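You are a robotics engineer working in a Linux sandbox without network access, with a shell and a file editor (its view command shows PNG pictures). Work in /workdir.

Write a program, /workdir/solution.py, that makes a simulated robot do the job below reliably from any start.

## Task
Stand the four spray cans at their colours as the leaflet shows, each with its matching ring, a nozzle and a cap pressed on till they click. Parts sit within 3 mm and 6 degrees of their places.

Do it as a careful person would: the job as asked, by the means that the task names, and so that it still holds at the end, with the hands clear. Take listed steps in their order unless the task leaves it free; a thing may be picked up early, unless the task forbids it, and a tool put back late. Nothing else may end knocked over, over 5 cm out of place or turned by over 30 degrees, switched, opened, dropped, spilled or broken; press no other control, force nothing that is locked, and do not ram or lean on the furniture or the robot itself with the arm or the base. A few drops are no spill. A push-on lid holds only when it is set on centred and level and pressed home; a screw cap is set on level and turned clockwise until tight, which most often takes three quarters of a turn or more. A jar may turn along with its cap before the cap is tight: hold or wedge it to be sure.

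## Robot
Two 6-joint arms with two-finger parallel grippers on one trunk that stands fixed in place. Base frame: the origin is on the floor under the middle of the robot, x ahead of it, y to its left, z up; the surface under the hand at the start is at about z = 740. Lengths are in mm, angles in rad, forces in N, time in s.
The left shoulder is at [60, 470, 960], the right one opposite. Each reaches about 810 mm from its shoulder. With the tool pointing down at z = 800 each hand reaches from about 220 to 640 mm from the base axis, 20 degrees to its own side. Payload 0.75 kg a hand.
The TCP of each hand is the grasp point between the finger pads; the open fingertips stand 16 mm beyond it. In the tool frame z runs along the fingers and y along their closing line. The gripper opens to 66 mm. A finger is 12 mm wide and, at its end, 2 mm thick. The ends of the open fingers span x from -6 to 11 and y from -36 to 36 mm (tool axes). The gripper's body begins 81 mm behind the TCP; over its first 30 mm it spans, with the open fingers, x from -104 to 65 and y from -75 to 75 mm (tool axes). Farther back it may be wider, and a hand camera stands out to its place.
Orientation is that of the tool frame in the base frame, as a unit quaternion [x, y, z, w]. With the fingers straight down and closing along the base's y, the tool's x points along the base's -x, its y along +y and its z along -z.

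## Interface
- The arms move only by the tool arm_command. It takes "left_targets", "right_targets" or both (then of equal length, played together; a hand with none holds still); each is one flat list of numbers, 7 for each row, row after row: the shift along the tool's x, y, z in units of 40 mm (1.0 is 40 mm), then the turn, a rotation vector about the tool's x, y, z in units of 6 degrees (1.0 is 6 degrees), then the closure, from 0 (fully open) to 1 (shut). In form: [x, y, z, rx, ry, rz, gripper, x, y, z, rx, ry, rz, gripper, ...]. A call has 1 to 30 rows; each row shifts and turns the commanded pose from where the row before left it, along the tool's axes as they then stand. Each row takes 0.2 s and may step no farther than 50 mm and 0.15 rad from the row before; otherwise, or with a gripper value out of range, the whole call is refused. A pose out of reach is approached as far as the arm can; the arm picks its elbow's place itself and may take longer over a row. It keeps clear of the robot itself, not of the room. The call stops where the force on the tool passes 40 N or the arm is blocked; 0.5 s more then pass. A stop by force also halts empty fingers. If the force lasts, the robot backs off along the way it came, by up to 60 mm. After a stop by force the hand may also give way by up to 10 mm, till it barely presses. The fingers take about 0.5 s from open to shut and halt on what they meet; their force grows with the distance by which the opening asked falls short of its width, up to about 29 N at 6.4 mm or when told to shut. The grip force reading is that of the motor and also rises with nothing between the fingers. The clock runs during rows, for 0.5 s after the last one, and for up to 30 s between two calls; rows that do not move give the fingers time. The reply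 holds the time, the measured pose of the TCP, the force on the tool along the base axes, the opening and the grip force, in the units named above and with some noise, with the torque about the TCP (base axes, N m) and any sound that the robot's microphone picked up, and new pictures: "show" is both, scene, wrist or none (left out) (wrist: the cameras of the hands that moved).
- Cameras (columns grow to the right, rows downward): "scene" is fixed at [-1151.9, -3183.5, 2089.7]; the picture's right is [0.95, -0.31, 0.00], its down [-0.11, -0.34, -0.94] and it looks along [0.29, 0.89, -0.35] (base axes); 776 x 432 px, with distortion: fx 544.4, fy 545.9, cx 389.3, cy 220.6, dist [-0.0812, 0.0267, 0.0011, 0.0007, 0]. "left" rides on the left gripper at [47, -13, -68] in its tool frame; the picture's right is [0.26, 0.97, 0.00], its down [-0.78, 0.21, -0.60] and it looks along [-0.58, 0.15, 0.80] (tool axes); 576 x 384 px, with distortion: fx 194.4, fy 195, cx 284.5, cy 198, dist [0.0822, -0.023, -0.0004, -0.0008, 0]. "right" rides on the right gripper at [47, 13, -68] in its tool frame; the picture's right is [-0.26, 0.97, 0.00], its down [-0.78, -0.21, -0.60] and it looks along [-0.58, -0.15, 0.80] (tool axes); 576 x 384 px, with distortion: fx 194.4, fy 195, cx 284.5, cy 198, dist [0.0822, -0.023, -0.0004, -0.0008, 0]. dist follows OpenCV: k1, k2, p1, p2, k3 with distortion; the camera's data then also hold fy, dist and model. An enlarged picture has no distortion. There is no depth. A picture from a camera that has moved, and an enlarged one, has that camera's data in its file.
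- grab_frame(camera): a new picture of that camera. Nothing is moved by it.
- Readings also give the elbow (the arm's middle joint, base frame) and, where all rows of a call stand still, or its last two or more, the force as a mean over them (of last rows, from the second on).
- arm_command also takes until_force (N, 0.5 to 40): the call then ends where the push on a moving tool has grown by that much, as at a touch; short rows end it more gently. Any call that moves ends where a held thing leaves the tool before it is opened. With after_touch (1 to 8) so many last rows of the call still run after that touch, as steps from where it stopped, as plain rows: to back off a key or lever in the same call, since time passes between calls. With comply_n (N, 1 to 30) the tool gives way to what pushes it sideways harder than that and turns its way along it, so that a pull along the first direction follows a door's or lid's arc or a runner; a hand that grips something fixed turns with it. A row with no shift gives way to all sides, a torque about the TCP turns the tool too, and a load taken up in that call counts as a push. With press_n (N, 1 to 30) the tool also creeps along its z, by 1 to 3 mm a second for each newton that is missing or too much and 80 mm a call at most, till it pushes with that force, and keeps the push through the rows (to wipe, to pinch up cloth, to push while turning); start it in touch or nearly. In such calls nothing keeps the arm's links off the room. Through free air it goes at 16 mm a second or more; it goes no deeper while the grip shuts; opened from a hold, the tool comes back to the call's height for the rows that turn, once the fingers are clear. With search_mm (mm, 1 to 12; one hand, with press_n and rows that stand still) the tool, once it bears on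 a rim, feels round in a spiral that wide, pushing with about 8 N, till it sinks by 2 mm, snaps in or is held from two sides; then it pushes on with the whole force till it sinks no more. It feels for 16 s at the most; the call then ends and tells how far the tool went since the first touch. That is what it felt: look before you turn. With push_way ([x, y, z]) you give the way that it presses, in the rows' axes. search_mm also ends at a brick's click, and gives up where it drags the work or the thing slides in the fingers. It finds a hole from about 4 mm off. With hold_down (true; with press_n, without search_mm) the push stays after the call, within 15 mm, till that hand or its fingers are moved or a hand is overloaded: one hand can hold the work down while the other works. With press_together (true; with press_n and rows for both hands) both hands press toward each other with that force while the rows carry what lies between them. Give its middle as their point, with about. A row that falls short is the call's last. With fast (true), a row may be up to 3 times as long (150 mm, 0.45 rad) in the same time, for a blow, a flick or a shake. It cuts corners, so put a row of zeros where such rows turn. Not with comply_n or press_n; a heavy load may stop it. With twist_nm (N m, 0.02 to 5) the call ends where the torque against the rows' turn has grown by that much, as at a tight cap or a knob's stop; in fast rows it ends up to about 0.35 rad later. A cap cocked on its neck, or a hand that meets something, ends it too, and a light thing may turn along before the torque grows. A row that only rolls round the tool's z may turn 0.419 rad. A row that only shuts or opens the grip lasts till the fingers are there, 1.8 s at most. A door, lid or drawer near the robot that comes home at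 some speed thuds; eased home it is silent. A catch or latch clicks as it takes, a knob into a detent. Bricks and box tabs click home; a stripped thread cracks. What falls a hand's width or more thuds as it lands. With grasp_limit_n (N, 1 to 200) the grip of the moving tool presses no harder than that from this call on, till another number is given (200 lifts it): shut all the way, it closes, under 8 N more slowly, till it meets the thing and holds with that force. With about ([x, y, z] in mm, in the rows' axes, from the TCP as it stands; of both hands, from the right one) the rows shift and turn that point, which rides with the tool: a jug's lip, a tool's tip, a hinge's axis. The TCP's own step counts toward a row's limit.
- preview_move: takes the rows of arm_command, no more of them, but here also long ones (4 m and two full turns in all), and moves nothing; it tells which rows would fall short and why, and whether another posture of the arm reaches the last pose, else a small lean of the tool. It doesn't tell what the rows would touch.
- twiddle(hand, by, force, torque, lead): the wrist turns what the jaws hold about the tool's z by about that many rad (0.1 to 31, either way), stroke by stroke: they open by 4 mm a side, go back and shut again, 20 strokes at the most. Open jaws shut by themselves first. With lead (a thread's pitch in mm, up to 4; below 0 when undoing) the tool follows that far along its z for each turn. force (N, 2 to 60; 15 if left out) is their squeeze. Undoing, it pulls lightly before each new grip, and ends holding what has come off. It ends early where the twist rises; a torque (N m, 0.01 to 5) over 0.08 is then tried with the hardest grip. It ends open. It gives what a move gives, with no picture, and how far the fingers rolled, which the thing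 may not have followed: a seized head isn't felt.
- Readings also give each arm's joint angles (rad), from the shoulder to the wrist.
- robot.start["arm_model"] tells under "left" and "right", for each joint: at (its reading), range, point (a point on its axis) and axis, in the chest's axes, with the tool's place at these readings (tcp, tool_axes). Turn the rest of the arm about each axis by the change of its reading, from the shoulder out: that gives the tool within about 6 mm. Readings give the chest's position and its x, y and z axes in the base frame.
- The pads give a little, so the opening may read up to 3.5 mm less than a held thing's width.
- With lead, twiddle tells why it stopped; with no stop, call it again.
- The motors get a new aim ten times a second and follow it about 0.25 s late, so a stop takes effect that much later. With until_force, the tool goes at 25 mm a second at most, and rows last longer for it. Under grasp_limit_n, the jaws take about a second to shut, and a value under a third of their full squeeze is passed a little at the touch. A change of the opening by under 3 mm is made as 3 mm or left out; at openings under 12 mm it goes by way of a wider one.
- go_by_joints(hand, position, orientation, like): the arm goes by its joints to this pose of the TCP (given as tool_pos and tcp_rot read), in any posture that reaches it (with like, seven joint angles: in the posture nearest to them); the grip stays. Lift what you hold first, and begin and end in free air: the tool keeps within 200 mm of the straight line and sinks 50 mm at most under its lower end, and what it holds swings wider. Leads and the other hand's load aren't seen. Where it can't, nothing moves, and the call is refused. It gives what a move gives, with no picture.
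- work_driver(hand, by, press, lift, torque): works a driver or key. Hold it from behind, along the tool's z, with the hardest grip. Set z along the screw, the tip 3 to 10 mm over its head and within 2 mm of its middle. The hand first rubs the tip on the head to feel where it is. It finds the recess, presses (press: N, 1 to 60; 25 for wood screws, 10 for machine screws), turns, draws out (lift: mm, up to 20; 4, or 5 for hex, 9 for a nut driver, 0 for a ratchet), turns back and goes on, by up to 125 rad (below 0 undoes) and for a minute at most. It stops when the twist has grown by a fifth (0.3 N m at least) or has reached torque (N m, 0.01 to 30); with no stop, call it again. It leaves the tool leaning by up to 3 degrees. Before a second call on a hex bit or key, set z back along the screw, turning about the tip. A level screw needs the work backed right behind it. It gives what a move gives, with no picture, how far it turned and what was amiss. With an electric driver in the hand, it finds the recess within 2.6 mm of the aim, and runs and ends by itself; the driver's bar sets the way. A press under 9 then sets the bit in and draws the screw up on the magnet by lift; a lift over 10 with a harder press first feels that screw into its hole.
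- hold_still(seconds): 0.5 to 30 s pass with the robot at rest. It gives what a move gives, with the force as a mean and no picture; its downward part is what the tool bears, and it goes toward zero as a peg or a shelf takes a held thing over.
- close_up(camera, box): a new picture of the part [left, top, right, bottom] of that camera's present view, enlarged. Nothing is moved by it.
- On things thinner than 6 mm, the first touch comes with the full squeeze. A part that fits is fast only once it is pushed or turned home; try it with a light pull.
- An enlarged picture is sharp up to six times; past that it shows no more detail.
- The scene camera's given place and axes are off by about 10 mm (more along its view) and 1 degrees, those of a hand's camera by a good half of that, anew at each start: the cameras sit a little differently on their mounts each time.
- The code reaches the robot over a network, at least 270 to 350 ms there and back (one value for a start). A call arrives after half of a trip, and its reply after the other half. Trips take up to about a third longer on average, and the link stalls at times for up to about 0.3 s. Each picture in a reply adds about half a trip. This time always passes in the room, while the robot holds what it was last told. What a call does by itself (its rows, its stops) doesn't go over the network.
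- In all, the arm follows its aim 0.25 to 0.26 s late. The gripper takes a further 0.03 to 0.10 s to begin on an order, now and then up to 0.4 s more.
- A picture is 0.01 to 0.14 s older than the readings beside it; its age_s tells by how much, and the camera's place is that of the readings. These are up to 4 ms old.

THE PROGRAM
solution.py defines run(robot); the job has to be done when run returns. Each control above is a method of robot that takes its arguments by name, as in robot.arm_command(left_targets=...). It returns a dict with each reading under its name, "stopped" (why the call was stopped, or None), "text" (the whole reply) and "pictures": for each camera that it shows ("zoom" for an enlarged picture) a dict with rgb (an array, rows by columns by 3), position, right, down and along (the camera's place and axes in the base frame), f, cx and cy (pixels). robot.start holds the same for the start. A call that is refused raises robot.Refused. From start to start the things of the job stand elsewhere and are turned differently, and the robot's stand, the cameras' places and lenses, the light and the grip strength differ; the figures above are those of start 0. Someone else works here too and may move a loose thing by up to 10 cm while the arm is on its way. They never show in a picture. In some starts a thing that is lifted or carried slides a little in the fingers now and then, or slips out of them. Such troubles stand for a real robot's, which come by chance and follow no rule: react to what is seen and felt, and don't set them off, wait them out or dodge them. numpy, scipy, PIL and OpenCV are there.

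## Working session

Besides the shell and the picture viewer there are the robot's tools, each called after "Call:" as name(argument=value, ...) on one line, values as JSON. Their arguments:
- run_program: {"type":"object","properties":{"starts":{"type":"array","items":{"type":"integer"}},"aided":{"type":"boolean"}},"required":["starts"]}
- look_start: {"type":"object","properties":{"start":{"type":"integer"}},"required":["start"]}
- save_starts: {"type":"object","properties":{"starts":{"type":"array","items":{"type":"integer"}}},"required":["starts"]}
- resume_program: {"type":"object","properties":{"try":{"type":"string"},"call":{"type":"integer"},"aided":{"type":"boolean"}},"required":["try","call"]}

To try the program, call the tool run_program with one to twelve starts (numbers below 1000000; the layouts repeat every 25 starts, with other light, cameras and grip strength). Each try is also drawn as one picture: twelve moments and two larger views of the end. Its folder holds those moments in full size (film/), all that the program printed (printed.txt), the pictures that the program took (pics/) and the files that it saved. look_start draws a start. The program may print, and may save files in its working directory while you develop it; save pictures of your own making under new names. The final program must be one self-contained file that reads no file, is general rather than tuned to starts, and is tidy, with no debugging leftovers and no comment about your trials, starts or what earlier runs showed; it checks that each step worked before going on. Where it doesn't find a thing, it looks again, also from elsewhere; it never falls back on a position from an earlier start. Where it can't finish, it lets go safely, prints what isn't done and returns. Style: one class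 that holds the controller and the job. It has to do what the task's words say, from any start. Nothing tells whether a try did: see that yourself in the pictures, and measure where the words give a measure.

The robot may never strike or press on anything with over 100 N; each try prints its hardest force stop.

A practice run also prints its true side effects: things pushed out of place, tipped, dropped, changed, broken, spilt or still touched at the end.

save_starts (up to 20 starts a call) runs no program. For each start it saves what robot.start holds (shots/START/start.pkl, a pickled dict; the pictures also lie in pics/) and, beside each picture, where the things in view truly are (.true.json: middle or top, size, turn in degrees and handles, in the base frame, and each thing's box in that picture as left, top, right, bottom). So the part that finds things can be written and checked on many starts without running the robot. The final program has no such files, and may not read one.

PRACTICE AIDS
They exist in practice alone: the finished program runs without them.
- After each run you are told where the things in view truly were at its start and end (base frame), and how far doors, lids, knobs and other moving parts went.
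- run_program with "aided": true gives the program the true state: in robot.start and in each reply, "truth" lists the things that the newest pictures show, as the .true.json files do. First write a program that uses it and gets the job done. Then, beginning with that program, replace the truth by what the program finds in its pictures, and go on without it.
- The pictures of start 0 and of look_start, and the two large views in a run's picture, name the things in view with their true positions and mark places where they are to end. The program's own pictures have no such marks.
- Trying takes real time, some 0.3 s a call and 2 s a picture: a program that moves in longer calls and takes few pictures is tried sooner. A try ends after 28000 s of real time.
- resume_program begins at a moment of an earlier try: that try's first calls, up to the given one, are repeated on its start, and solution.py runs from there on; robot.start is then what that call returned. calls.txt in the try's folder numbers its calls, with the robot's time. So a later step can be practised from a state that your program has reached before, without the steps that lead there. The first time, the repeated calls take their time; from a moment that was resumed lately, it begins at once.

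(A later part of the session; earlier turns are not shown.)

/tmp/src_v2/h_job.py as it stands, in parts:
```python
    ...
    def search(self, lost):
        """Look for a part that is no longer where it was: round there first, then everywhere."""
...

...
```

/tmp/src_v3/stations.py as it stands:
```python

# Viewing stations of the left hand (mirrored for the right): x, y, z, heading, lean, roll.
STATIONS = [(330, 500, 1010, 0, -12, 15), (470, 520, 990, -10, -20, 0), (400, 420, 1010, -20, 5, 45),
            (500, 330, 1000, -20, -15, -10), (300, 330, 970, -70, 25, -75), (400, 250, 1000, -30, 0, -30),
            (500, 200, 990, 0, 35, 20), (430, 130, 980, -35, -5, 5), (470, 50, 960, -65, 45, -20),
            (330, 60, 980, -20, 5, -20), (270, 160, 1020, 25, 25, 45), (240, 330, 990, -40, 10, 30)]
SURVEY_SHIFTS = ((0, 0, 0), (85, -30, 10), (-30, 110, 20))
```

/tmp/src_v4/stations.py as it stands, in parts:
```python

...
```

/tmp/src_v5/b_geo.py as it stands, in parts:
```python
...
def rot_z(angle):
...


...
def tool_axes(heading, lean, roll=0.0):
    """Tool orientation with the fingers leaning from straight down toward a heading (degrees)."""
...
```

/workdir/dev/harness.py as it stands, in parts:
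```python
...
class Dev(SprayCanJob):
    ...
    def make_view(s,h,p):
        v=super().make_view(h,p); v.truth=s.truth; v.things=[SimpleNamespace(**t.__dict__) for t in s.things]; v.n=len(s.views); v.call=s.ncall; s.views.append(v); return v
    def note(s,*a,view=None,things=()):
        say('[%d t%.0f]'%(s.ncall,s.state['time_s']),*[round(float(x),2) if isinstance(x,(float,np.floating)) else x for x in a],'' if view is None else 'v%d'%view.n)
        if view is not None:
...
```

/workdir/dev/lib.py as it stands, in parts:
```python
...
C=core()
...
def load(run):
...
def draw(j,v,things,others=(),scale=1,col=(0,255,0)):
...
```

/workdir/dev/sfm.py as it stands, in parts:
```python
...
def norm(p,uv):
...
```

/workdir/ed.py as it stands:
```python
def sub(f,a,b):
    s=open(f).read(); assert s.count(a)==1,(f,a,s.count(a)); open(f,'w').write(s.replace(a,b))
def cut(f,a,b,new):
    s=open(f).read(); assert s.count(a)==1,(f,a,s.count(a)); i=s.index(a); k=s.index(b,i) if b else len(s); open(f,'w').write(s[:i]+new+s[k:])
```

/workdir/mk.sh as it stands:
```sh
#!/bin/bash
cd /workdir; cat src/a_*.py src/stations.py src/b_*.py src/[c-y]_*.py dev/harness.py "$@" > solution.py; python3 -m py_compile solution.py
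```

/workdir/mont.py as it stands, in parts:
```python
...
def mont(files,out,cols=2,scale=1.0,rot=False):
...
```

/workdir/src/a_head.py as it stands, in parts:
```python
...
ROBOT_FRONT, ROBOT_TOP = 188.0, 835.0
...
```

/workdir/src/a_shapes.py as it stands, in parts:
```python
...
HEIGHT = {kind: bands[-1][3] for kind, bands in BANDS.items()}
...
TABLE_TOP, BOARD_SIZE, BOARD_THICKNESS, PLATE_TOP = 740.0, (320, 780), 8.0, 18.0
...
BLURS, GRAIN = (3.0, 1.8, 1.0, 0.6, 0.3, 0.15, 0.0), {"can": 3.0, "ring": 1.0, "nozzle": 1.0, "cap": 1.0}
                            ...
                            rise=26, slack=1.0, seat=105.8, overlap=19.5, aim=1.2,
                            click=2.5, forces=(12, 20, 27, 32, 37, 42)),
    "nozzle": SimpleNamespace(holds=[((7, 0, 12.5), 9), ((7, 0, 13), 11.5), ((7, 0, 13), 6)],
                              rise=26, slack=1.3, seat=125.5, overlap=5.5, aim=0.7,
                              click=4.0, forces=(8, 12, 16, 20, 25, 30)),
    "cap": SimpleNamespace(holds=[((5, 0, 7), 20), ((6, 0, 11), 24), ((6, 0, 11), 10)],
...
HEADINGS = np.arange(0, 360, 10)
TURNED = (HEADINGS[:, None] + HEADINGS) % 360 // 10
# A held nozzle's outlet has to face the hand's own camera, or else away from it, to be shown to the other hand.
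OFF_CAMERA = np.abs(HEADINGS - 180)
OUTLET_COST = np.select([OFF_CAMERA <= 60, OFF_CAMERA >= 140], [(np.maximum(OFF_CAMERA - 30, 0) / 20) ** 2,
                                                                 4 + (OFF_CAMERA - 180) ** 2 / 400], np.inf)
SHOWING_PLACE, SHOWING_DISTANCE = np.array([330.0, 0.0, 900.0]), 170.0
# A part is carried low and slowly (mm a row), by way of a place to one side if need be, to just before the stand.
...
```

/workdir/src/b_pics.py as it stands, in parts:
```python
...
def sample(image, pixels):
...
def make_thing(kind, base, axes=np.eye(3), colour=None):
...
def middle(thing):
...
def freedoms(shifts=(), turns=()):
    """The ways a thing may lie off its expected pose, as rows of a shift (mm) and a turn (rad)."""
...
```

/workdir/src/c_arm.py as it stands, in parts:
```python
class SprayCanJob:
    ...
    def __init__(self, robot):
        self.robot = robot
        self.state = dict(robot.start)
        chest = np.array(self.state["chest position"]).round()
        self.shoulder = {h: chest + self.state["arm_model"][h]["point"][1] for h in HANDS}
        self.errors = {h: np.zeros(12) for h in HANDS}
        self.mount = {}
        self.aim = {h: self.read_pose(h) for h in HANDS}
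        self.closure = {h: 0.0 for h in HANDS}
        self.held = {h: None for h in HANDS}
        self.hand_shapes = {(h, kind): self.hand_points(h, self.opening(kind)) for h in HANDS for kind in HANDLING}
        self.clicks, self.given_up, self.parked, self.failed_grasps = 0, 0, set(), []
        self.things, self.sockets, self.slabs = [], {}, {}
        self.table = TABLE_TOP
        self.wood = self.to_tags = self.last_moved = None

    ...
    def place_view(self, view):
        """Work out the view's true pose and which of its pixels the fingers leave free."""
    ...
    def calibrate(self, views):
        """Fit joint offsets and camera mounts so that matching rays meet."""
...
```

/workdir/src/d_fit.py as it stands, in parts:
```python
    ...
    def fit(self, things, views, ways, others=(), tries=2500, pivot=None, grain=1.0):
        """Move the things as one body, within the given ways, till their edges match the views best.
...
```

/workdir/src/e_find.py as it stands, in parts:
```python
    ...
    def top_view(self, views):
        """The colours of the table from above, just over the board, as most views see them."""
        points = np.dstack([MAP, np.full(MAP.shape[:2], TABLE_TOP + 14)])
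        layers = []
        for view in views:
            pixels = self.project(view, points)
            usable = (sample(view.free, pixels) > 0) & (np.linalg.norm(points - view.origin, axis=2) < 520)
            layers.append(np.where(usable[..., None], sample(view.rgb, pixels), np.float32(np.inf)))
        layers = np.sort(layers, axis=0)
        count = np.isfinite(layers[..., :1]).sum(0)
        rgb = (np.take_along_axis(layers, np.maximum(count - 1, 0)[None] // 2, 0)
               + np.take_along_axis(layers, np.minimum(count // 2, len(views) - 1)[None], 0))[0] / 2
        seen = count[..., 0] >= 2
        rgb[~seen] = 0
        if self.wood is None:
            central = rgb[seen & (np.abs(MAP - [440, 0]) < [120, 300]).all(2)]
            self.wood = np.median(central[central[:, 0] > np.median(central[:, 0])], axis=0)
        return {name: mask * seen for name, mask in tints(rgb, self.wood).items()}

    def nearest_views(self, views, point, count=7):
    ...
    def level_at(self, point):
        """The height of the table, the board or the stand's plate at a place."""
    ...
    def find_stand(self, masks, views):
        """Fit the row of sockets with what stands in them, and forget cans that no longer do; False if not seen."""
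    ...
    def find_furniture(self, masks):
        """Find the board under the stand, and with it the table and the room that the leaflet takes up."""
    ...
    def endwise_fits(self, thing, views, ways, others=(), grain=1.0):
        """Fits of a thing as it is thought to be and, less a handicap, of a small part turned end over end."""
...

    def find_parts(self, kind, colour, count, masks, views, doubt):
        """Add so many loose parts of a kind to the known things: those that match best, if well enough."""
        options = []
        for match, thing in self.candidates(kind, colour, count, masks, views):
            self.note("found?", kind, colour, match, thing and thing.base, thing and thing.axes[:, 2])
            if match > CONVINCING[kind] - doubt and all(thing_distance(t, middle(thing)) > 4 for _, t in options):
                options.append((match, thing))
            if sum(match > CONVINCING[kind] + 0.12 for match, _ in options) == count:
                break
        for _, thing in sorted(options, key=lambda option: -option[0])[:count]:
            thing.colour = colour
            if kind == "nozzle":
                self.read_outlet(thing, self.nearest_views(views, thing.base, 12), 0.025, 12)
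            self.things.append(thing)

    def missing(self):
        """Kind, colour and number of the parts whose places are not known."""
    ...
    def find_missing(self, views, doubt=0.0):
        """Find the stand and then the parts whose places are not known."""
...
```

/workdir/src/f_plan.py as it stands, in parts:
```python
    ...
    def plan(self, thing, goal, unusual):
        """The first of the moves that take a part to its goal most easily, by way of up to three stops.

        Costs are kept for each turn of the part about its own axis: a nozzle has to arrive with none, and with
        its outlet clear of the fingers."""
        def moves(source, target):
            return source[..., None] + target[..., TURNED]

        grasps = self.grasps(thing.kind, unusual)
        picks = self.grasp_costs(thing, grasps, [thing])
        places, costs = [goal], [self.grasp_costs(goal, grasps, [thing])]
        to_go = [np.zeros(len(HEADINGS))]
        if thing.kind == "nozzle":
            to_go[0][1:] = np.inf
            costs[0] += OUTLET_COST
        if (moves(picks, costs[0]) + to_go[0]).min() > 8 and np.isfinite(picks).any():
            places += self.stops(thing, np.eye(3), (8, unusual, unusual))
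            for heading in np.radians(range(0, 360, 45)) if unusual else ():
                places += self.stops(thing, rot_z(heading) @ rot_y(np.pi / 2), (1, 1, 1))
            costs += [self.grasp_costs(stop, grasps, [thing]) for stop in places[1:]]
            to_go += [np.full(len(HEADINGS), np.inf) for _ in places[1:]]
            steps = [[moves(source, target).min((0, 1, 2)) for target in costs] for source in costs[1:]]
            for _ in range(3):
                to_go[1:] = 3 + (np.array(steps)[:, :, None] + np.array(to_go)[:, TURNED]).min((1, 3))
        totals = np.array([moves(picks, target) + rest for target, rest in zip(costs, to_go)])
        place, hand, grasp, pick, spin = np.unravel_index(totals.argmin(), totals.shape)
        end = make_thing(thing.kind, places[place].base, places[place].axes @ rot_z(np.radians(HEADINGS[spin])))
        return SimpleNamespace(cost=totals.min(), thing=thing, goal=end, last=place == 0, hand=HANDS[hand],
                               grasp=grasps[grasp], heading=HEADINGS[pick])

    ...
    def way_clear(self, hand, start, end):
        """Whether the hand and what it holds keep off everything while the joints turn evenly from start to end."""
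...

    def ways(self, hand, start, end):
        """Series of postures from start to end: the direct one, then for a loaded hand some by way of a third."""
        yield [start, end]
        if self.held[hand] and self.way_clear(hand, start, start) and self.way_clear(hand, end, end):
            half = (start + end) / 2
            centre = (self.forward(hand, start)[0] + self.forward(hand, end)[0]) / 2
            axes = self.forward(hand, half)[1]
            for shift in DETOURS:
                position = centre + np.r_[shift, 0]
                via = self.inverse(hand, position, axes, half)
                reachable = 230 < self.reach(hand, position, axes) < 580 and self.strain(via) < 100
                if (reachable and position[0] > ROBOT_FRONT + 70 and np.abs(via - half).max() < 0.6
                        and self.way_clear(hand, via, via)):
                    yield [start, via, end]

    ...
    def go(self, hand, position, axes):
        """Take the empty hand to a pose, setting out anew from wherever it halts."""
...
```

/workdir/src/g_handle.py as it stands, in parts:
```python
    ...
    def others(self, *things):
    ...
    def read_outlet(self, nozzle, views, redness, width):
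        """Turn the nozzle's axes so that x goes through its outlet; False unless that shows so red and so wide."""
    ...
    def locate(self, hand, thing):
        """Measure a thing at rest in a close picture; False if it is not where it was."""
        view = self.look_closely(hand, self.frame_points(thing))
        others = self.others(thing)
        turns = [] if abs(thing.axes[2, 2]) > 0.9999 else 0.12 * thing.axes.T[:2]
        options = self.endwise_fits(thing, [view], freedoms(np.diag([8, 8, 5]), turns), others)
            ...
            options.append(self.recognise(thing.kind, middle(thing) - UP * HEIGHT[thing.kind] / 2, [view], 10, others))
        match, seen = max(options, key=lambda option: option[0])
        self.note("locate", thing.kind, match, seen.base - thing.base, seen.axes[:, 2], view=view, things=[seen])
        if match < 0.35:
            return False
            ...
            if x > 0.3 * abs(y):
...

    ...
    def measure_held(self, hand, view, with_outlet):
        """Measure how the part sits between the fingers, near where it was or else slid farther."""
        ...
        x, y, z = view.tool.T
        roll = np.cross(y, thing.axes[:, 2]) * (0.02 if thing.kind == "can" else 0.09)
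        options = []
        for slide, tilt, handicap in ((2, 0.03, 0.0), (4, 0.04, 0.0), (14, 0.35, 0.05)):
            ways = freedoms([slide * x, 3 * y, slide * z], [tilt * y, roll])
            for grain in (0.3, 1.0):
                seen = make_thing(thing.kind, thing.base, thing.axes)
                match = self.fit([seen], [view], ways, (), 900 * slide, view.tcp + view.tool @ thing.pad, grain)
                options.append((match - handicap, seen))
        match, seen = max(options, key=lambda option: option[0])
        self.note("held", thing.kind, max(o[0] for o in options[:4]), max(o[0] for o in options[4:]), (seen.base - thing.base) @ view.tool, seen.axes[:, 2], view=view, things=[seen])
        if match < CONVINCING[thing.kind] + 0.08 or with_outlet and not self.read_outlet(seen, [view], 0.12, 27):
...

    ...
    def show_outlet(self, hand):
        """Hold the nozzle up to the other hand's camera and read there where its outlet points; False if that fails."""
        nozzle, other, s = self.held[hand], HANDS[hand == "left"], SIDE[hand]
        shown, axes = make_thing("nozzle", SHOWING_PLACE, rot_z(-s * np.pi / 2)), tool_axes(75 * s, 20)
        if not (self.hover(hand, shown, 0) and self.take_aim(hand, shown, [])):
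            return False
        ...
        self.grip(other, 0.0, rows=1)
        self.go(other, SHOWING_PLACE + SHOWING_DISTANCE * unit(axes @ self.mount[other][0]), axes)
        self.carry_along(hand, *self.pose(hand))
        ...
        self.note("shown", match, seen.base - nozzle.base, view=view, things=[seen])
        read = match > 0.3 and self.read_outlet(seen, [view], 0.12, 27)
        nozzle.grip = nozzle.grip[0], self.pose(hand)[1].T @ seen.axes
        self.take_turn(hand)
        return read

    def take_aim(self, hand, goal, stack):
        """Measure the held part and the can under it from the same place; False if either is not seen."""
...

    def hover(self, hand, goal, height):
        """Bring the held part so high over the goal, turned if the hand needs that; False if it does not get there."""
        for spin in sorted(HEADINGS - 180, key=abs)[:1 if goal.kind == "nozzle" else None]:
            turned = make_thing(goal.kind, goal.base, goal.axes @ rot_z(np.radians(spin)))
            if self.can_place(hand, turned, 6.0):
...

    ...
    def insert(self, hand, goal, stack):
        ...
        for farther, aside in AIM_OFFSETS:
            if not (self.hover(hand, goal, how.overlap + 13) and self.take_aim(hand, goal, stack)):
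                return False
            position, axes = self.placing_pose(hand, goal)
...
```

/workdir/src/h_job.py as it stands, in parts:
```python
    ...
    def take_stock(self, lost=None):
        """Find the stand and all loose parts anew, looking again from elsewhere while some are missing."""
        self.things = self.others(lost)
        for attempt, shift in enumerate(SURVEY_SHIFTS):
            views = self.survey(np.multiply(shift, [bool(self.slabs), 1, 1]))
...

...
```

```bash
cd /workdir; f(){ echo "== $1"; awk -v a=$2 -v b=$3 'NR>=a&&NR<=b' runs/$1/log.txt | cut -c1-150; }; f 027_start29 254 262; f 027_start29 104 134;  f 027_start26 98 114; f 027_start26 246 274; f 027_start27 256 282
```

```text
== 027_start29
[508 t924] stand [0.44, 0.02, 0.44] 
[508 t924] found? nozzle None 0.63 [256.93  70.69 744.78] [0. 0. 1.] 
[508 t924] found? nozzle None 0.65 [257.57 131.15 744.07] [0. 0. 1.] 
[508 t924] found? nozzle None 0.62 [258.39 191.   744.17] [0. 0. 1.] 
[508 t924] found? nozzle None 0.5 [262.24 -12.34 744.16] [0. 0. 1.] 
[508 t924] outlet 0.01 167 17 
[508 t924] outlet 0.0 100 8 
[508 t924] outlet 0.0 167 15 
[508 t924] outlet 0.03 207 39 
== 027_start29
[216 t406] delivered True 
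   truth red spray can [456.0, 219.0, 823.0] tilt 0 yaw -121.0
   truth red colour ring [338.0, 60.0, 754.0] tilt 0 yaw -91.0
[217 t406] locate can 0.6 [ 1.29 -0.18  0.96] [0. 0. 1.] v49
[217 t406] seated [ 1.29 -0.18  0.96] 
[217 t406] PLAN ring blue 7.42 left 7.7 32 240 0 [320.16 139.78 743.53] [449.36 -21.44 858.83] [0. 0. 1.] True 
[222 t416] locate ring 0.78 [ 0.3  -1.34  0.41] [0. 0. 1.] v50
[225 t423] at part [ 0.3  -1.01 -0.05] 
[226 t425] gripped 50.9 
[227 t427] pick held 
[240 t456] held ring 0.73 0.67 [-1.75  1.24 -2.18] [0.04 0.06 1.  ] v51
[241 t456] target 0.68 [ 0.11 -0.04 -0.11] v52
hover 243 t461.5 l [ 0.4   0.29 24.13] [-0.05  0.14 -0.11] F [-2.5, 2.2, -1.3] w 50.9 25.3
  lower 244 t463.4 l [-0.73  1.61 16.43] [0.29 0.15 0.19] F [-1.2, 0.9, -1.3] w 50.9 24.7
  lower 245 t465.3 l [-0.71  0.5   9.85] [0.14 0.07 0.14] F [-3.0, 3.1, -1.6] w 50.9 24.9
  lower 246 t467.1 l [-2.01  1.74  2.5 ] [-0.05  0.16  0.11] F [-1.9, 2.7, -1.3] w 50.9 24.8
  press 12 247 t468.6 l [-1.4 -0.3 -0.5] [-0.29  0.45  0.54] F [-0.1, -0.5, 8.1] w 50.9 25.0
  press 20 248 t470.0 l [-1.28 -0.68 -0.69] [-0.47  0.27  0.39] F [4.5, -6.9, 14.0] w 50.9 25.2
  press 27 249 t471.5 l [-1.29 -0.29 -0.79] [-0.44  0.4   0.53] F [2.4, -5.4, 18.6] w 50.9 24.7
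  press 32 250 t472.9 l [-1.41  0.19 -0.78] [-0.26  0.59  0.69] F [-2.0, 1.2, 18.4] w 50.9 25.1
  press 37 251 t474.4 l [-0.9   0.27 -0.86] [-0.57  0.98  0.55] F [-2.1, 2.8, 20.7] w 50.9 25.0
  press 42 252 t475.8 l [-0.43  0.26 -0.97] [-0.31  1.16  0.88] F [-3.6, 2.8, 22.5] w 50.9 25.8
[255 t481] delivered False 
   truth blue spray can [452.0, -20.0, 823.0] tilt 0 yaw -80.0
   truth blue colour ring [452.0, -20.0, 871.0] tilt 0 yaw 16.0
[256 t481] locate ring 0.73 [ 2.58 -0.77 -0.15] [0.01 0.   1.  ] v53
[256 t481] PLAN ring blue 6.46 right 7.7 25 350 0 [449.43 -20.51 860.05] [449.47 -21.48 858.71] [0. 0. 1.] True 
[260 t488] locate ring 0.73 [-0.64  0.13  0.56] [0.01 0.   1.  ] v54
[263 t495] at part [ 0.65 -0.08  0.31] 
[264 t497] gripped 49.3 
[265 t499] pick held 
== 027_start26
[205 t390] seated [-0.57 -0.95  0.42] 
[205 t390] PLAN can red 0.2 left 80 15 340 0 [470.84 298.84 747.48] [509.48 167.69 756.29] [0. 0. 1.] True 
[209 t398] locate socket 0.95 [0.61 1.03 0.43] [0. 0. 1.] v47
[214 t406] locate can 0.79 [-0.22  0.63  0.3 ] [0. 0. 1.] v48
[216 t412] at part [1.04 0.24 1.63] 
[217 t414] gripped 50.7 
[218 t416] pick held 
[222 t423] held can 0.22 0.16 [-5.85  0.53  0.04] [-0.03  0.    1.  ] v49
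[222 t423] delivered False 
   truth red spray can [404.0, 177.0, 817.0] tilt 14 yaw -7.0
   truth red colour ring [385.0, 9.0, 754.0] tilt 0 yaw -90.0
[226 t431] held can 0.2 0.26 [ 6.23  2.62 -8.67] [ 0.08 -0.04  1.  ] v50
  lower 235 t453.3 l [ 4.27 -5.44 25.24] [-0.93 -1.09  0.1 ] F [1.8, -4.3, 6.7] w 51.0 30.8
  lower 236 t455.1 l [ 3.04 -4.47 25.22] [-0.7  -0.87  0.36] F [0.9, -3.5, 6.1] w 51.0 31.0
  lower 238 t458.7 l [ 3.28 -1.41 99.17] [-0.41 -1.22  0.15] F [-2.0, 1.0, 6.1] w 51.0 30.7
  lower 239 t460.5 l [ 3.25 -1.04 99.15] [-0.6  -1.09  0.  ] F [-1.1, 1.0, 8.6] w 51.0 30.5
[305 t545] stand [0.42, 0.01, 0.44] 
== 027_start26
  lower 506 t978.8 l [ 0.67 -1.52  5.19] [-0.44 -0.48 -0.03] F [-0.7, 2.1, 1.1] w 13.5 32.3
  press 8 507 t980.3 l [-0.44  0.56  0.14] [-0.16 -0.29  0.02] F [-3.4, 5.1, 3.2] w 13.5 32.0
  press 12 508 t981.8 l [-0.61  0.5   0.21] [-0.18  0.04 -0.04] F [-2.9, 4.1, 4.9] w 13.5 32.2
  press 16 509 t983.2 l [ 0.24  0.36 -0.08] [-0.01  0.05  0.23] F [-3.6, 5.3, 8.9] w 13.5 31.9
  press 20 510 t984.6 l [ 0.16  0.44 -0.05] [ 0.1   0.22 -0.01] F [-2.9, 3.9, 10.8] w 13.5 32.1
  press 25 511 t986.0 l [ 0.25  0.44 -0.06] [0.07 0.12 0.01] F [1.9, -0.6, 17.0] w 13.5 32.7
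  press 30 512 t987.4 l [0.25 0.53 0.04] [0.18 0.21 0.12] F [-1.8, 3.9, 17.8] w 13.5 32.0
[514 t990] held nozzle 0.77 0.72 [-0.05 -0.01  0.01] [ 0. -0.  1.] v101
[514 t990] outlet 0.26 359 39 
[515 t990] target 0.69 [-0.37  0.01  0.15] v102
hover 521 t1002.2 l [ 0.15  0.25 11.21] [-0.07  0.01 -0.09] F [0.8, 0.5, -0.2] w 13.8 31.8
  lower 522 t1004.0 l [-0.13  0.76  4.95] [ 0.06 -0.12  0.25] F [-3.3, 5.1, -1.2] w 13.8 31.5
  lower 523 t1005.9 l [ 0.75 -0.73  4.85] [-0.36 -0.66 -0.03] F [3.0, -3.2, 3.6] w 13.8 32.2
  lower 524 t1007.7 l [ 1.07 -0.73  4.88] [-0.41 -0.42 -0.08] F [-6.3, 7.0, -1.4] w 13.8 32.4
  press 8 525 t1009.2 l [-0.56  0.99  0.32] [ 0.01 -0.12  0.01] F [-6.0, 7.0, 1.5] w 13.8 31.7
  press 12 526 t1010.7 l [-0.63  1.03  0.39] [-0.04  0.25  0.08] F [-4.8, 5.7, 5.1] w 13.8 32.0
  press 16 527 t1012.1 l [0.15 0.28 0.15] [0.1  0.33 0.06] F [-6.2, 7.1, 8.6] w 13.8 32.0
  press 20 528 t1013.5 l [ 0.94  0.06 -0.5 ] [ 0.23  0.3  -0.02] F [-4.6, 6.9, 11.5] w 13.8 31.9
  press 25 529 t1015.0 l [ 1.05  0.17 -0.87] [0.23 0.4  0.08] F [1.4, -1.0, 15.9] w 13.8 31.9
  press 30 530 t1016.5 l [ 1.07  0.07 -5.01] [0.37 0.49 0.12] F [4.2, -4.0, 19.3] w 13.8 32.1
[532 t1019] held nozzle 0.3 0.34 [-14.36   1.08   2.63] [-0.27  0.08  0.96] v103
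[532 t1019] delivered False 
   truth white nozzle [500.0, 8.0, 908.0] tilt 36 yaw -97.0
[540 t1035] held nozzle 0.29 0.35 [-13.9    1.07   2.89] [-0.19  0.04  0.98] v104
  lower 543 t1040.9 l [-0.46  0.16 -0.98] [ 0.03  0.11 -0.09] F [-0.8, 2.0, 0.9] w 13.8 31.9
[609 t1124] stand [0.45, 0.45, 0.03] 
[609 t1124] found? nozzle None 0.67 [311.82  20.92 746.45] [0. 0. 1.] 
[609 t1124] found? nozzle None 0.72 [317.72 -41.79 746.66] [0. 0. 1.] 
[609 t1124] found? nozzle None 0.71 [317.99 138.2  746.33] [0. 0. 1.] 
== 027_start27
[500 t1041] outlet 0.29 2 39 
[513 t1070] held nozzle 0.65 0.58 [ 0.1  -0.16 -0.04] [0.   0.01 1.  ] v77
[514 t1070] target 0.67 [ 0.67 -0.61 -0.06] v78
hover 515 t1073.2 l [ 0.61  0.04 10.24] [ 0.17 -0.04 -0.18] F [1.5, -2.4, 0.2] w 13.6 30.3
  lower 516 t1075.2 l [1.08 0.   6.15] [-0.15 -0.35  0.06] F [-5.0, 4.8, -0.7] w 13.6 31.0
  lower 517 t1077.1 l [ 0.45 -0.31  3.81] [-0.23 -0.23 -0.11] F [-6.2, 4.7, -1.2] w 13.6 31.4
  press 8 518 t1078.5 l [0.03 1.07 0.99] [-0.01  0.09  0.08] F [-5.0, 5.1, 1.4] w 13.6 31.2
  press 12 519 t1080.0 l [0.13 1.07 0.59] [-0.03  0.09  0.19] F [-1.5, 1.6, 4.3] w 13.6 31.5
  press 16 520 t1081.7 l [ 0.26  0.98 -0.36] [0.22 0.22 0.13] F [-5.6, 6.2, 7.1] w 13.6 30.9
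   ! 521 arm_command ['heard: snap']
  press 20 521 t1083.2 l [-0.36  1.16 -3.49] [0.11 0.35 0.07] F [2.4, -1.7, 8.8] w 13.6 31.2
[524 t1089] delivered True 
   truth white nozzle [509.0, 88.0, 891.0] tilt 4 yaw 93.0
   truth white nozzle [523.0, -72.0, 890.0] tilt 0 yaw 96.0
   truth white nozzle [517.0, 8.0, 890.0] tilt 0 yaw 96.0
[524 t1089] PLAN nozzle blue 8.46 left 9 5 210 0 [297.95 142.3  750.08] [498.7  166.39 886.27] [0. 0. 1.] True 
[528 t1099] locate nozzle 0.78 [0.86 1.41 0.59] [0. 0. 1.] v79
[528 t1099] outlet 0.25 3 38 
[531 t1105] at part [0.24 0.13 0.42] 
   ! 532 arm_command ['heard: thud']
[532 t1108] gripped 14.3 
[533 t1110] pick held 
[550 t1145] held nozzle 0.56 0.48 [-1.13  0.68  0.7 ] [0.03 0.03 1.  ] v80
[550 t1145] outlet 0.25 356 37 
[551 t1145] target 0.7 [-0.44 -0.38  0.12] v81
hover 554 t1152.9 l [ 0.41 -0.32  8.56] [-0.06  0.15  0.19] F [-5.5, 3.3, -1.9] w 13.6 31.4
  lower 555 t1154.8 l [ 0.61 -0.54  4.11] [-0.03 -0.32 -0.23] F [0.5, -1.0, 1.8] w 13.6 30.7
```

```bash
cd /workdir; cat > dev/t58.py <<'E'
import glob,re,collections,sys
S=collections.defaultdict(list)
for f in sorted(glob.glob('/workdir/runs/02[0-9]*/log.txt')):
    kind=None; seq=[]; snap=False
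    def flush():
        global seq,snap
        if seq: S[kind].append((seq[-1][0],snap,seq[-1][2],f.split('/')[-2],[s[1] for s in seq],lastlow))
        seq=[]; snap=False
    lastlow=None
    for l in open(f):
        m=re.search(r'\] PLAN (\w+)',l)
        if m: flush(); kind=m.group(1)
        if 'snap' in l: snap=True
        m=re.match(r'  press (\d+) \d+ t\S+ \w \[\s*(\S+)\s+(\S+)\s+([-\d.]+)\s*\].* F \[\S+ \S+ (\S+)\]',l)
        if m: seq.append((int(m.group(1)),float(m.group(4)),float(m.group(5))))
        elif 'snap' not in l and seq: flush()
        m=re.match(r'  lower \d+ t\S+ \w \[\s*(\S+)\s+(\S+)\s+([-\d.]+)\s*\]',l)
        if m: lastlow=float(m.group(3))
for k,L in S.items():
    print(k,sorted(collections.Counter((a,b) for a,b,*_ in L).items()))
    for x in L:
        if not x[1]: print('   ',x)
import numpy as np
print(np.percentile([x[5] for x in S['nozzle'] if x[1]],[5,25,50,75,90,100]))
E
python3 dev/t58.py; R=runs/027_start26; python3 mont.py /tmp/m.png 2 1 $R/fit_048*.jpg $R/fit_049_held.jpg $R/fit_050_held.jpg $R/fit_102*.jpg
```

```text
ring [((27, True), 1), ((32, True), 51), ((37, True), 56), ((42, False), 3), ((42, True), 2)]
    (42, False, 25.0, '023_start6', [-0.21, -0.49, -0.87, -0.84, -0.93, -1.04], 2.19)
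    (42, False, 22.5, '027_start29', [-0.5, -0.69, -0.79, -0.78, -0.86, -0.97], 2.5)
    (42, False, 31.1, '027_start29', [-0.2, -0.29, -0.4, -0.5, -0.6, -0.69], 0.75)
nozzle [((8, False), 2), ((12, False), 2), ((16, False), 2), ((20, False), 2), ((20, True), 22), ((25, False), 2), ((25, True), 79), ((30, False), 8)]
    (30, False, 19.6, '021_start15', [-0.21, -0.31, -0.4, 0.11, -0.09, -0.42], 5.01)
    (30, False, 17.2, '021_start6', [0.1, 0.1, 0.06, 0.05, 0.05, -0.05], 5.53)
    (8, False, 2.0, '023_start4', [-2.77], 4.8)
    (12, False, 4.2, '023_start4', [-3.77], 4.8)
    (16, False, 10.2, '023_start4', [-3.87], 4.8)
    (20, False, 13.5, '023_start4', [-3.67], 4.8)
    (25, False, 16.0, '023_start4', [-3.78], 4.8)
    (30, False, 20.7, '023_start4', [-3.88], 4.8)
    (30, False, 17.1, '023_start4', [0.42, 0.11, -0.19, -0.29, -0.29, -0.39], 4.99)
    (30, False, 18.5, '023_start4', [-0.19, -0.29, -0.39, -0.49, -0.58, -1.88], 5.21)
    (8, False, 2.3, '024_start15', [-0.28], 4.01)
    (12, False, 2.6, '024_start15', [-4.08], 4.01)
    (16, False, 8.5, '024_start15', [-6.88], 4.01)
    (20, False, 13.4, '024_start15', [-6.99], 4.01)
    (25, False, 15.8, '024_start15', [-6.99], 4.01)
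    (30, False, 18.7, '024_start15', [-7.11], 4.01)
    (30, False, 17.8, '027_start26', [0.14, 0.21, -0.08, -0.05, -0.06, 0.04], 5.19)
    (30, False, 19.3, '027_start26', [0.32, 0.39, 0.15, -0.5, -0.87, -5.01], 4.88)
cap [((12, True), 2), ((18, True), 21), ((24, True), 71), ((30, True), 2)]
[2.11 2.87 3.65 3.99 4.96 6.61]
```

View /tmp/m.png

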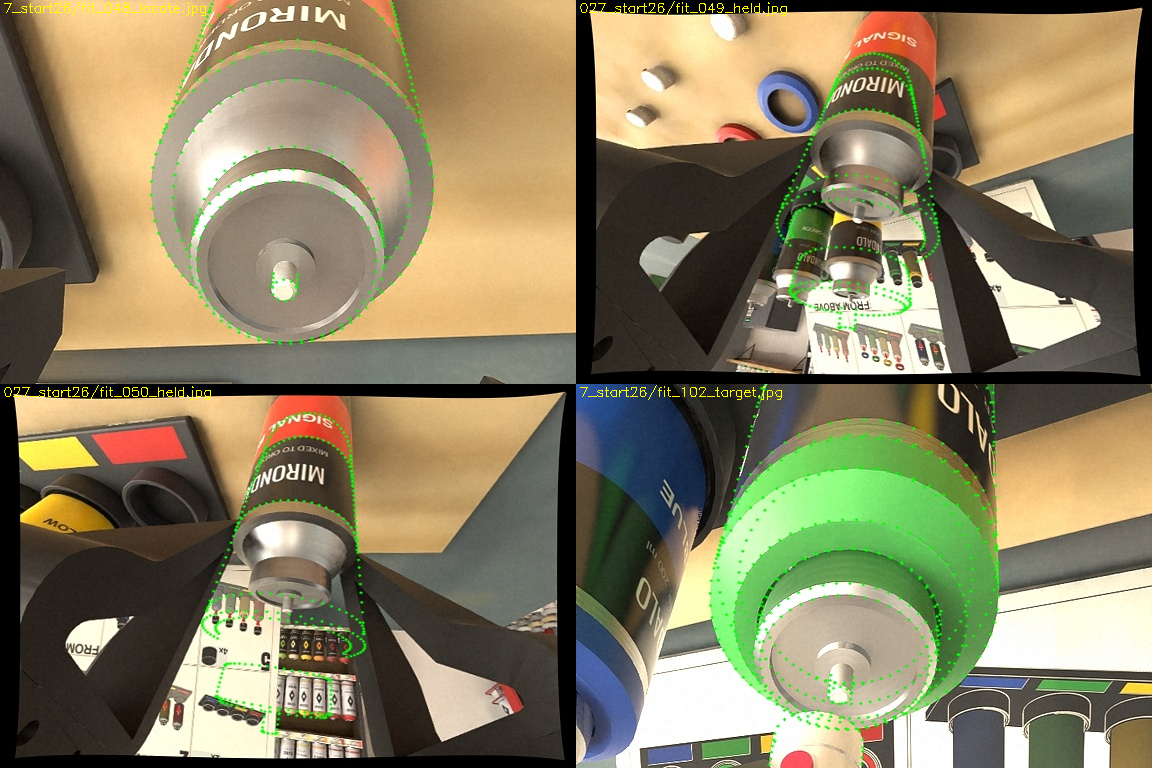

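```bash
cd /workdir; python3 - <<'E'
from ed import *
f='src/g_handle.py'
sub(f,'''((2, 0.03, 0.0), (4, 0.04, 0.0), (14, 0.35, 0.05)):
            ways = freedoms([slide * x, 3 * y, slide * z], [tilt * y, roll])
            for grain in (0.3, 1.0):
                seen = make_thing(thing.kind, thing.base, thing.axes)
                match = self.fit([seen], [view], ways, (), 900 * slide, view.tcp + view.tool @ thing.pad, grain)
''','''((2, 0.03, 0.0), (4, 0.04, 0.0), (14, 0.35, 0.05), (28, 0.5, 0.08)):
            ways = freedoms([slide * x, 3 * y, slide * z], [tilt * y, roll])
            for grain in sorted({0.3, 1.0, GRAIN[thing.kind]}) if slide < HEIGHT[thing.kind] + 5 else ():
                seen = make_thing(thing.kind, thing.base, thing.axes)
                match = self.fit([seen], [view], ways, (), 600 * slide, view.tcp + view.tool @ thing.pad, grain)
''')
E
cd dev; cat > t59.py <<'E'
from lib import *
from types import SimpleNamespace as NS
import re,time
for run,L in (('027_start26',[(49,'can'),(50,'can'),(103,'nozzle'),(104,'nozzle'),(32,'can'),(33,'can')]),('026_start2',[(67,'nozzle'),(176,'nozzle')])):
    j,V,d=load(run)
    ims=[]
    for n,kind in L:
        v=V[n]
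        c=[t for t in v.things if t.kind==kind and hasattr(t,'grip')]
        t=min(c,key=lambda t:np.linalg.norm(t.base-v.tcp)); thing=NS(**t.__dict__)
        j.held[v.hand]=thing
        def note(*a,**k):
            print(run,n,a); ims.append(draw(j,v,k['things']))
        j.note=note
        t0=time.time(); print(j.measure_held(v.hand,v,False),time.time()-t0)
    if len(ims)>2: mont(ims,'/tmp/m.png',3,0.8)
E
python3 t59.py
```

```text
027_start26 49 ('held', 'can', 0.21086157858371735, 0.34312169075012205, array([31.68,  2.58, 22.12]), array([ 0.14, -0.21,  0.97]))
False 1.7263262271881104
027_start26 50 ('held', 'can', 0.20545059442520142, 0.6386186909675599, array([29.72, -0.85, 20.36]), array([ 0.19, -0.04,  0.98]))
True 1.6368305683135986
027_start26 103 ('held', 'nozzle', 0.2935011386871338, 0.32189123034477235, array([-6.85,  1.09,  7.94]), array([-0.32,  0.13,  0.94]))
False 0.19521403312683105
027_start26 104 ('held', 'nozzle', 0.2852552831172943, 0.3371665596961975, array([-14.93,   1.28,   5.78]), array([-0.16,  0.02,  0.99]))
False 0.18808293342590332
027_start26 32 ('held', 'can', 0.6434471011161804, 0.6420039534568787, array([-0.2 ,  0.78,  0.56]), array([-0.01,  0.01,  1.  ]))
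True 1.6927363872528076
027_start26 33 ('held', 'can', 0.6914438605308533, 0.6913062334060669, array([ 0.04, -0.25,  0.04]), array([0.01, 0.  , 1.  ]))
True 1.6906495094299316
026_start2 67 ('held', 'nozzle', 0.7834372520446777, 0.7186839699745178, array([ 0.27,  0.05, -0.18]), array([-0.  , -0.01,  1.  ]))
True 0.19329524040222168
026_start2 176 ('held', 'nozzle', 0.5836178064346313, 0.5262007236480712, array([0.17, 0.01, 0.01]), array([ 0., -0.,  1.]))
True 0.18774962425231934
```

View /tmp/m.png

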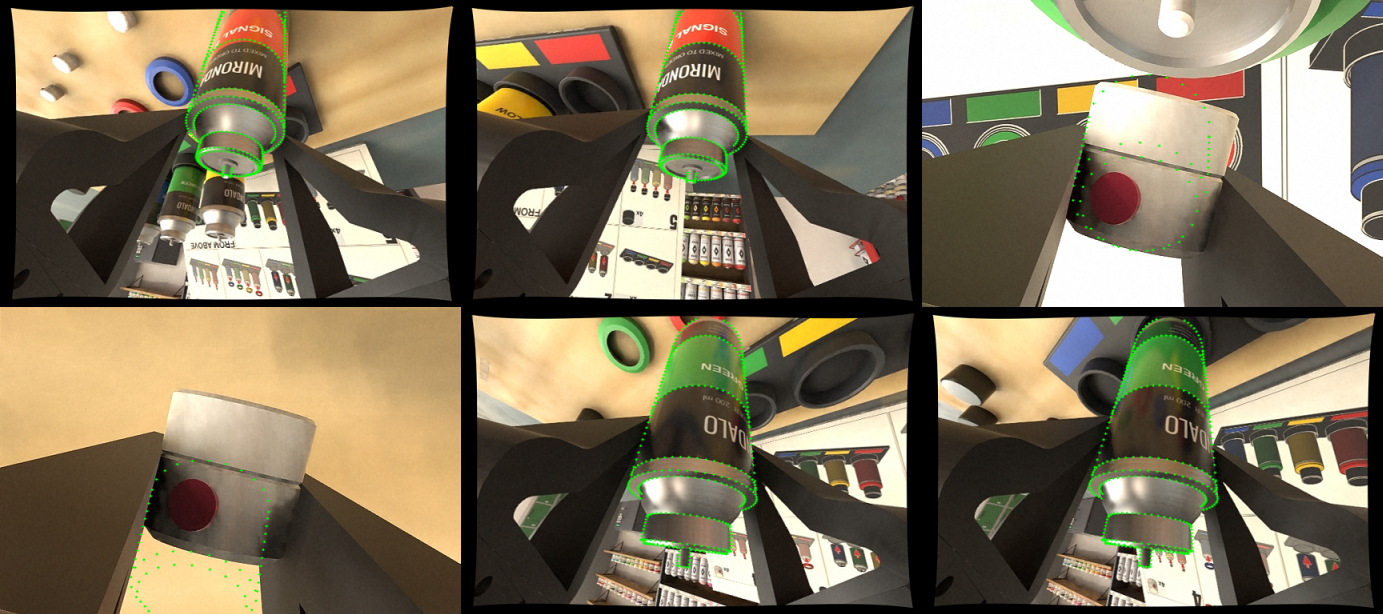

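```bash
cd /workdir; python3 - <<'E'
from ed import *
f='src/g_handle.py'
cut(f,'''        roll = np.cross(y, thing.axes''','''        match, seen = max(options, key=lambda option: option[0])
        self.note("held"''','''        roll, pivot = np.cross(y, thing.axes[:, 2]), view.tcp + view.tool @ thing.pad
        options = []
        for slide, tilt, handicap in ((2, 0.03, 0), (4, 0.04, 0), (14, 0.35, 0.05), (HEIGHT[thing.kind] / 4, 0.6, 0.07)):
            sway = max(tilt / 6, 0.02 if thing.kind == "can" else 0.09)
            ways = freedoms([slide * x, 3 * y, slide * z], [tilt * y, sway * roll])
            for grain in sorted({0.3, 1.0, GRAIN[thing.kind]}):
                seen = make_thing(thing.kind, thing.base, thing.axes)
                match = self.fit([seen], [view], ways, (), int(2500 + 30000 * tilt), pivot, grain)
                options.append((match - handicap, seen))
''')
sub(f,'max(o[0] for o in options[:4]), max(o[0] for o in options[4:]), (seen','max(o[0] for o in options[:len(options) // 2]), max(o[0] for o in options[len(options) // 2:]), (seen')
E
cd dev; python3 t59.py
```

```text
027_start26 49 ('held', 'can', 0.21563684940338135, 0.5672463703155517, array([29.07,  7.68, 22.59]), array([ 0.09, -0.21,  0.97]))
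True 2.175022840499878
027_start26 50 ('held', 'can', 0.2056615650653839, 0.6493300127983093, array([30.07, -0.91, 20.35]), array([ 0.19, -0.04,  0.98]))
True 2.055009126663208
027_start26 103 ('held', 'nozzle', 0.3175085783004761, 0.39566995978355407, array([ 1.51, -0.03, -6.28]), array([ 0.41, -0.27,  0.87]))
False 0.4026963710784912
027_start26 104 ('held', 'nozzle', 0.30362531542778015, 0.4219997751712799, array([ 1.87, -0.15, -6.33]), array([ 0.45, -0.28,  0.85]))
True 0.3751945495605469
027_start26 32 ('held', 'can', 0.6429466605186462, 0.5872797489166259, array([-0.22,  0.78,  0.57]), array([-0.01,  0.01,  1.  ]))
True 2.1224000453948975
027_start26 33 ('held', 'can', 0.6915364265441895, 0.6383853673934936, array([ 0.03, -0.34,  0.04]), array([0.01, 0.  , 1.  ]))
True 2.0858829021453857
026_start2 67 ('held', 'nozzle', 0.780045211315155, 0.7042781043052673, array([ 0.23,  0.05, -0.14]), array([-0.  , -0.01,  1.  ]))
True 0.32996320724487305
026_start2 176 ('held', 'nozzle', 0.5822527408599854, 0.5186729550361633, array([ 0.18, -0.01, -0.03]), array([0.01, 0.  , 1.  ]))
True 0.35112595558166504
```

```bash
cd /workdir; python3 - <<'E'
from ed import *
# planner: hidden outlet only where needed
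sub('src/a_shapes.py','''# A held nozzle's outlet has to face the hand's own camera, or else away from it, to be shown to the other hand.
OFF_CAMERA = np.abs(HEADINGS - 180)
OUTLET_COST = np.select([OFF_CAMERA <= 60, OFF_CAMERA >= 140], [(np.maximum(OFF_CAMERA - 30, 0) / 20) ** 2,
                                                                 4 + (OFF_CAMERA - 180) ** 2 / 400], np.inf)
''','''# A held nozzle's outlet has to face the hand's own camera, or else away from it, to be shown to the other hand.
OFF_CAMERA = np.abs(HEADINGS - 180)
FACING_COST = np.where(OFF_CAMERA <= 60, (np.maximum(OFF_CAMERA - 30, 0) / 20) ** 2, np.inf)
AVERTED_COST = np.where(OFF_CAMERA >= 140, 4 + ((OFF_CAMERA - 180) / 20) ** 2, np.inf)
''')
sub('src/f_plan.py','''            costs[0] += OUTLET_COST
''','''            facing = costs[0] + FACING_COST
            costs[0] = facing if facing.min() < 10 else np.minimum(facing, costs[0] + AVERTED_COST)
''')
sub('src/f_plan.py','''                if (reachable and position[0] > ROBOT_FRONT + 70 and np.abs(via - half).max() < 0.6
                        and self.way_clear(hand, via, via)):
''','''                if (reachable and position[0] > self.near_limit() and np.abs(via - half).max() < 0.6
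                        and self.way_clear(hand, via, via)):
''')
sub('src/f_plan.py','''    def ways(self, hand''','''    def near_limit(self):
        """The least x at which a part is carried, so that it stays over the board."""
        return self.slabs["board"].centre[0] - BOARD_SIZE[0] / 2 + 45

    def ways(self, hand''')
f='src/g_handle.py'
sub(f,'''        shown, axes = make_thing("nozzle", SHOWING_PLACE, rot_z(-s * np.pi / 2)), tool_axes(75 * s, 20)
''','''        place = np.r_[max(SHOWING_PLACE[0], self.near_limit()), SHOWING_PLACE[1:]]
        shown, axes = make_thing("nozzle", place, rot_z(-s * np.pi / 2)), tool_axes(75 * s, 20)
''')
sub(f,'self.go(other, SHOWING_PLACE + SHOWING_DISTANCE','self.go(other, place + SHOWING_DISTANCE')
sub(f,'''        read = match > 0.3 and self.read_outlet(seen, [view], 0.12, 27)
''','''        read = match > 0.3 and self.read_outlet(seen, [view], 0.12, 27)
        if match > 0.3 and not read and not self.read_outlet(seen, [view], 0.12, 8):
            seen.axes = seen.axes @ rot_z(np.pi / 2)
''')
sub(f,'''read there where its outlet points; False if that fails."""''','''read there where its outlet points.

        False unless all of the outlet shows. If none of it does, it is taken to be behind a finger."""''')
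sub(f,'''    def hover(self, hand, goal, height):
        """Bring the held part so high over the goal, turned if the hand needs that; False if it does not get there."""
        for spin in sorted(HEADINGS - 180, key=abs)[:1 if goal.kind == "nozzle" else None]:
''','''    def hover(self, hand, goal, height, may_turn=True):
        """Bring the held part so high over the goal, turned if the hand needs that; False if it does not get there."""
        for spin in sorted(HEADINGS - 180, key=abs) if may_turn else [0]:
''')
sub(f,'''            if not (self.hover(hand, goal, how.overlap + 13) and self.take_aim(hand, goal, stack)):
''','''            over = self.hover(hand, goal, how.overlap + 13, may_turn=thing.kind != "nozzle")
            if not (over and self.take_aim(hand, goal, stack)):
''')
# forces
sub('src/a_shapes.py','forces=(12, 20, 27, 32, 37, 42))','forces=(12, 20, 27, 32, 37, 42, 47, 52))')
sub('src/a_shapes.py','forces=(8, 12, 16, 20, 25, 30))','forces=(8, 12, 16, 20, 25, 27))')
# outlets in surveys
f='src/e_find.py'
sub(f,'''                self.read_outlet(thing, self.nearest_views(views, thing.base, 12), 0.025, 12)
''','''                self.find_outlet(thing, views)
''')
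sub(f,'''    def find_parts(self''','''    def find_outlet(self, nozzle, views):
        """Turn a nozzle's axes to its outlet as the views show it.

        If they hardly do, it is as it was when the nozzle last stood there, or else on the robot's side."""
        before = [t.axes[:, 0] for t in self.forgotten if t.kind == "nozzle"
                  and np.linalg.norm(t.base - nozzle.base) < 8 and t.axes[:, 2] @ nozzle.axes[:, 2] > 0.98]
        x, y, _ = (before[0] if before else [-1, 0, 0]) @ nozzle.axes
        nozzle.axes = nozzle.axes @ rot_z(np.arctan2(y, x))
        self.read_outlet(nozzle, self.nearest_views(views, nozzle.base, 12), 0.07 if before else 0.025, 12)

    def find_parts(self''')
sub('src/c_arm.py','self.things, self.sockets, self.slabs = [], {}, {}','self.things, self.forgotten, self.sockets, self.slabs = [], [], {}, {}')
sub('src/h_job.py','''        self.things = self.others(lost)
''','''        self.things, self.forgotten = self.others(lost), self.things
''')
# memory
sub(f,'''            layers.append(np.where(usable[..., None], sample(view.rgb, pixels), np.float32(np.inf)))
        layers = np.sort(layers, axis=0)
        count = np.isfinite(layers[..., :1]).sum(0)
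''','''            layers.append(np.where(usable[..., None], sample(view.rgb, pixels), np.uint16(256)))
        layers = np.sort(layers, axis=0)
        count = (layers[..., :1] < 256).sum(0)
''')
sub('dev/harness.py','s.views.append(v); return v','s.views.append(v)\n        for o in s.views[:-34]: o.__dict__.pop("edges",None)\n        return v')
E
cd dev; cat > t60.py <<'E'
from lib import *
import time,resource
j,V,d=load('027_start29')
views=V[:30]; del V,d
print(resource.getrusage(0).ru_maxrss/1e3)
j.note=lambda *a,**k: print(*a)
t=time.time(); j.calibrate(views); print(time.time()-t,resource.getrusage(0).ru_maxrss/1e3)
j.find_missing(views); print(time.time()-t,resource.getrusage(0).ru_maxrss/1e3)
print(j.missing(),[t.axes[:,0] for t in j.things if t.kind=='nozzle'])
E
python3 t60.py | tail -32
```

```text
436.632
2.8981130123138428 449.616
stand [0.51, 0.02]
found? ring red 0.5591453313827515 [333.88  59.47 744.03] [0. 0. 1.]
found? ring yellow 0.5791322588920593 [305.02 242.98 744.54] [0. 0. 1.]
found? ring green 0.5632967352867126 [327.69 -41.44 743.91] [0. 0. 1.]
found? ring blue 0.5736637711524963 [320.15 139.78 743.52] [0. 0. 1.]
found? can red 0.48077407479286194 [373.08 345.27 742.85] [0. 0. 1.]
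found? can yellow 0.493805468082428 [409.04 440.68 743.55] [0. 0. 1.]
found? can green 0.4634898602962494 [506.78 329.84 741.83] [0. 0. 1.]
found? can blue 0.49406319856643677 [296.57 388.02 744.34] [0. 0. 1.]
found? nozzle None 0.6654682755470276 [256.82  70.85 744.93] [0. 0. 1.]
found? nozzle None 0.6527613997459412 [257.4  131.06 744.21] [0. 0. 1.]
found? nozzle None 0.6088777184486389 [258.47 191.01 743.74] [0. 0. 1.]
found? nozzle None 0.5586917400360107 [256.42  10.9  744.76] [0. 0. 1.]
outlet 0.005001520468457292 14 12
outlet 0.007605404830818896 343 36
outlet 0.021859558570256142 346 32
outlet 0.004888323176440309 0 3
found? cap None 0.7726454734802246 [ 365.46 -224.76  743.19] [0. 0. 1.]
found? cap None 0.7921527624130249 [ 428.46 -128.27  742.8 ] [0. 0. 1.]
found? cap None 0.5590660405158997 [ 464.47 -305.8   738.82] [-0.01 -0.23  0.97]
found? cap None 0.7945330739021301 [ 293.02 -179.93  744.24] [0. 0. 1.]
32.634727239608765 454.78
[] [array([-1.,  0.,  0.]), array([-1.,  0.,  0.]), array([-1.,  0.,  0.]), array([-1.,  0.,  0.])]
```

```bash
cd /workdir; grep -H "ODD" runs/02[3-7]*/log.txt | grep -v "spray can" | awk '{r=$1; $1=""; print r,$0}' | sed 's/runs\///; s/\/log.txt://' | awk '{k=$1" "$3" "$4" "$(NF-2)" "$NF; c[k]++} END{for(x in c) print x,c[x]}' | sort | head -60; cd dev; cat > t61.py <<'E'
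from lib import *
for run,places in (('027_start28',[(684,-309),(652,-377),(498,-296),(533,-429)]),('021_start3',[(684,-309),(652,-377),(498,-296),(533,-429)])):
    j,V,d=load(run); views=V[:30]
    for v in views: j.place_view(v)
    m=j.top_view(views); j.find_stand(m,views); j.find_furniture(m)
    for p in places:
        base=np.r_[p,j.level_at(np.array(p))]
        o=j.endwise_fits(C.make_thing('cap',base),j.nearest_views(views,base+10*C.UP),C.freedoms(np.diag([10,10,4])))
        print(run,p,[(round(a,2),C.middle(t).round()) for a,t in o])
E
python3 t61.py
```

```text
023_start15 black safety 14 13 1
023_start15 black safety 14 14 1
023_start15 black safety 15 13 2
023_start15 black safety 15 14 5
023_start15 black safety 21 20 7
023_start15 black safety 21 21 1
023_start15 black safety 22 20 1
023_start15 blue colour 0 None 3
023_start15 yellow colour 0 None 5
023_start15 yellow colour 17 16 3
023_start21 black safety 0 None 2
023_start21 white nozzle 0 None 1
023_start4 black safety 180 0.0 1
023_start4 green colour 0 None 6
023_start4 white nozzle 90 0.0 2
023_start6 black safety 15 14 5
023_start6 black safety 15 15 2
023_start6 green colour 23 20 1
024_start15 black safety 14 0.0 1
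024_start15 black safety 14 14 13
024_start15 black safety 14 15 1
024_start15 black safety 15 13 1
024_start15 black safety 15 14 4
024_start15 black safety 21 20 12
024_start15 black safety 21 21 6
024_start15 black safety 22 21 1
024_start15 white nozzle 90 0.0 22
024_start15 white nozzle 90 90 9
024_start21 white nozzle 180 0.0 5
024_start21 white nozzle 180 None 1
024_start4 blue colour 12 0.0 1
024_start4 green colour 17 17 2
024_start4 red colour 0 None 2
024_start4 red colour 180 180 1
024_start4 red colour 90 None 8
025_start2 black safety 19 17 2
025_start2 black safety 19 18 1
025_start20 black safety 0 None 3
025_start20 blue colour 0 None 1
025_start20 green colour 0 None 1
025_start20 red colour 0 None 1
025_start20 white nozzle 0 None 4
025_start20 yellow colour 0 None 1
025_start7 black safety 15 14 1
026_start2 black safety 18 17 8
026_start2 black safety 19 17 1
026_start2 white nozzle 90 None 13
027_start27 black safety 19 17 1
027_start27 black safety 19 18 1
027_start28 black safety 0 180 11
027_start29 black safety 13 12 2
027_start29 black safety 13 13 1
027_start29 black safety 14 12 1
027_start29 black safety 14 13 3
027_start31 black safety 15 13 3
027_start52 black safety 19 18 1
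027_start28 (684, -309) [(0.58, array([ 687., -312.,  759.])), (0.59, array([ 687., -311.,  759.]))]
027_start28 (652, -377) [(0.75, array([ 653., -379.,  762.])), (0.72, array([ 653., -379.,  762.]))]
027_start28 (498, -296) [(0.82, array([ 499., -298.,  762.])), (0.74, array([ 499., -298.,  762.]))]
027_start28 (533, -429) [(0.67, array([ 533., -431.,  762.])), (0.62, array([ 533., -431.,  761.]))]
021_start3 (684, -309) [(0.67, array([ 686., -312.,  760.])), (0.67, array([ 686., -312.,  760.]))]
021_start3 (652, -377) [(0.84, array([ 652., -380.,  763.])), (0.8, array([ 652., -380.,  762.]))]
021_start3 (498, -296) [(0.89, array([ 498., -299.,  762.])), (0.79, array([ 498., -299.,  762.]))]
021_start3 (533, -429) [(0.8, array([ 532., -432.,  763.])), (0.73, array([ 532., -432.,  762.]))]
```

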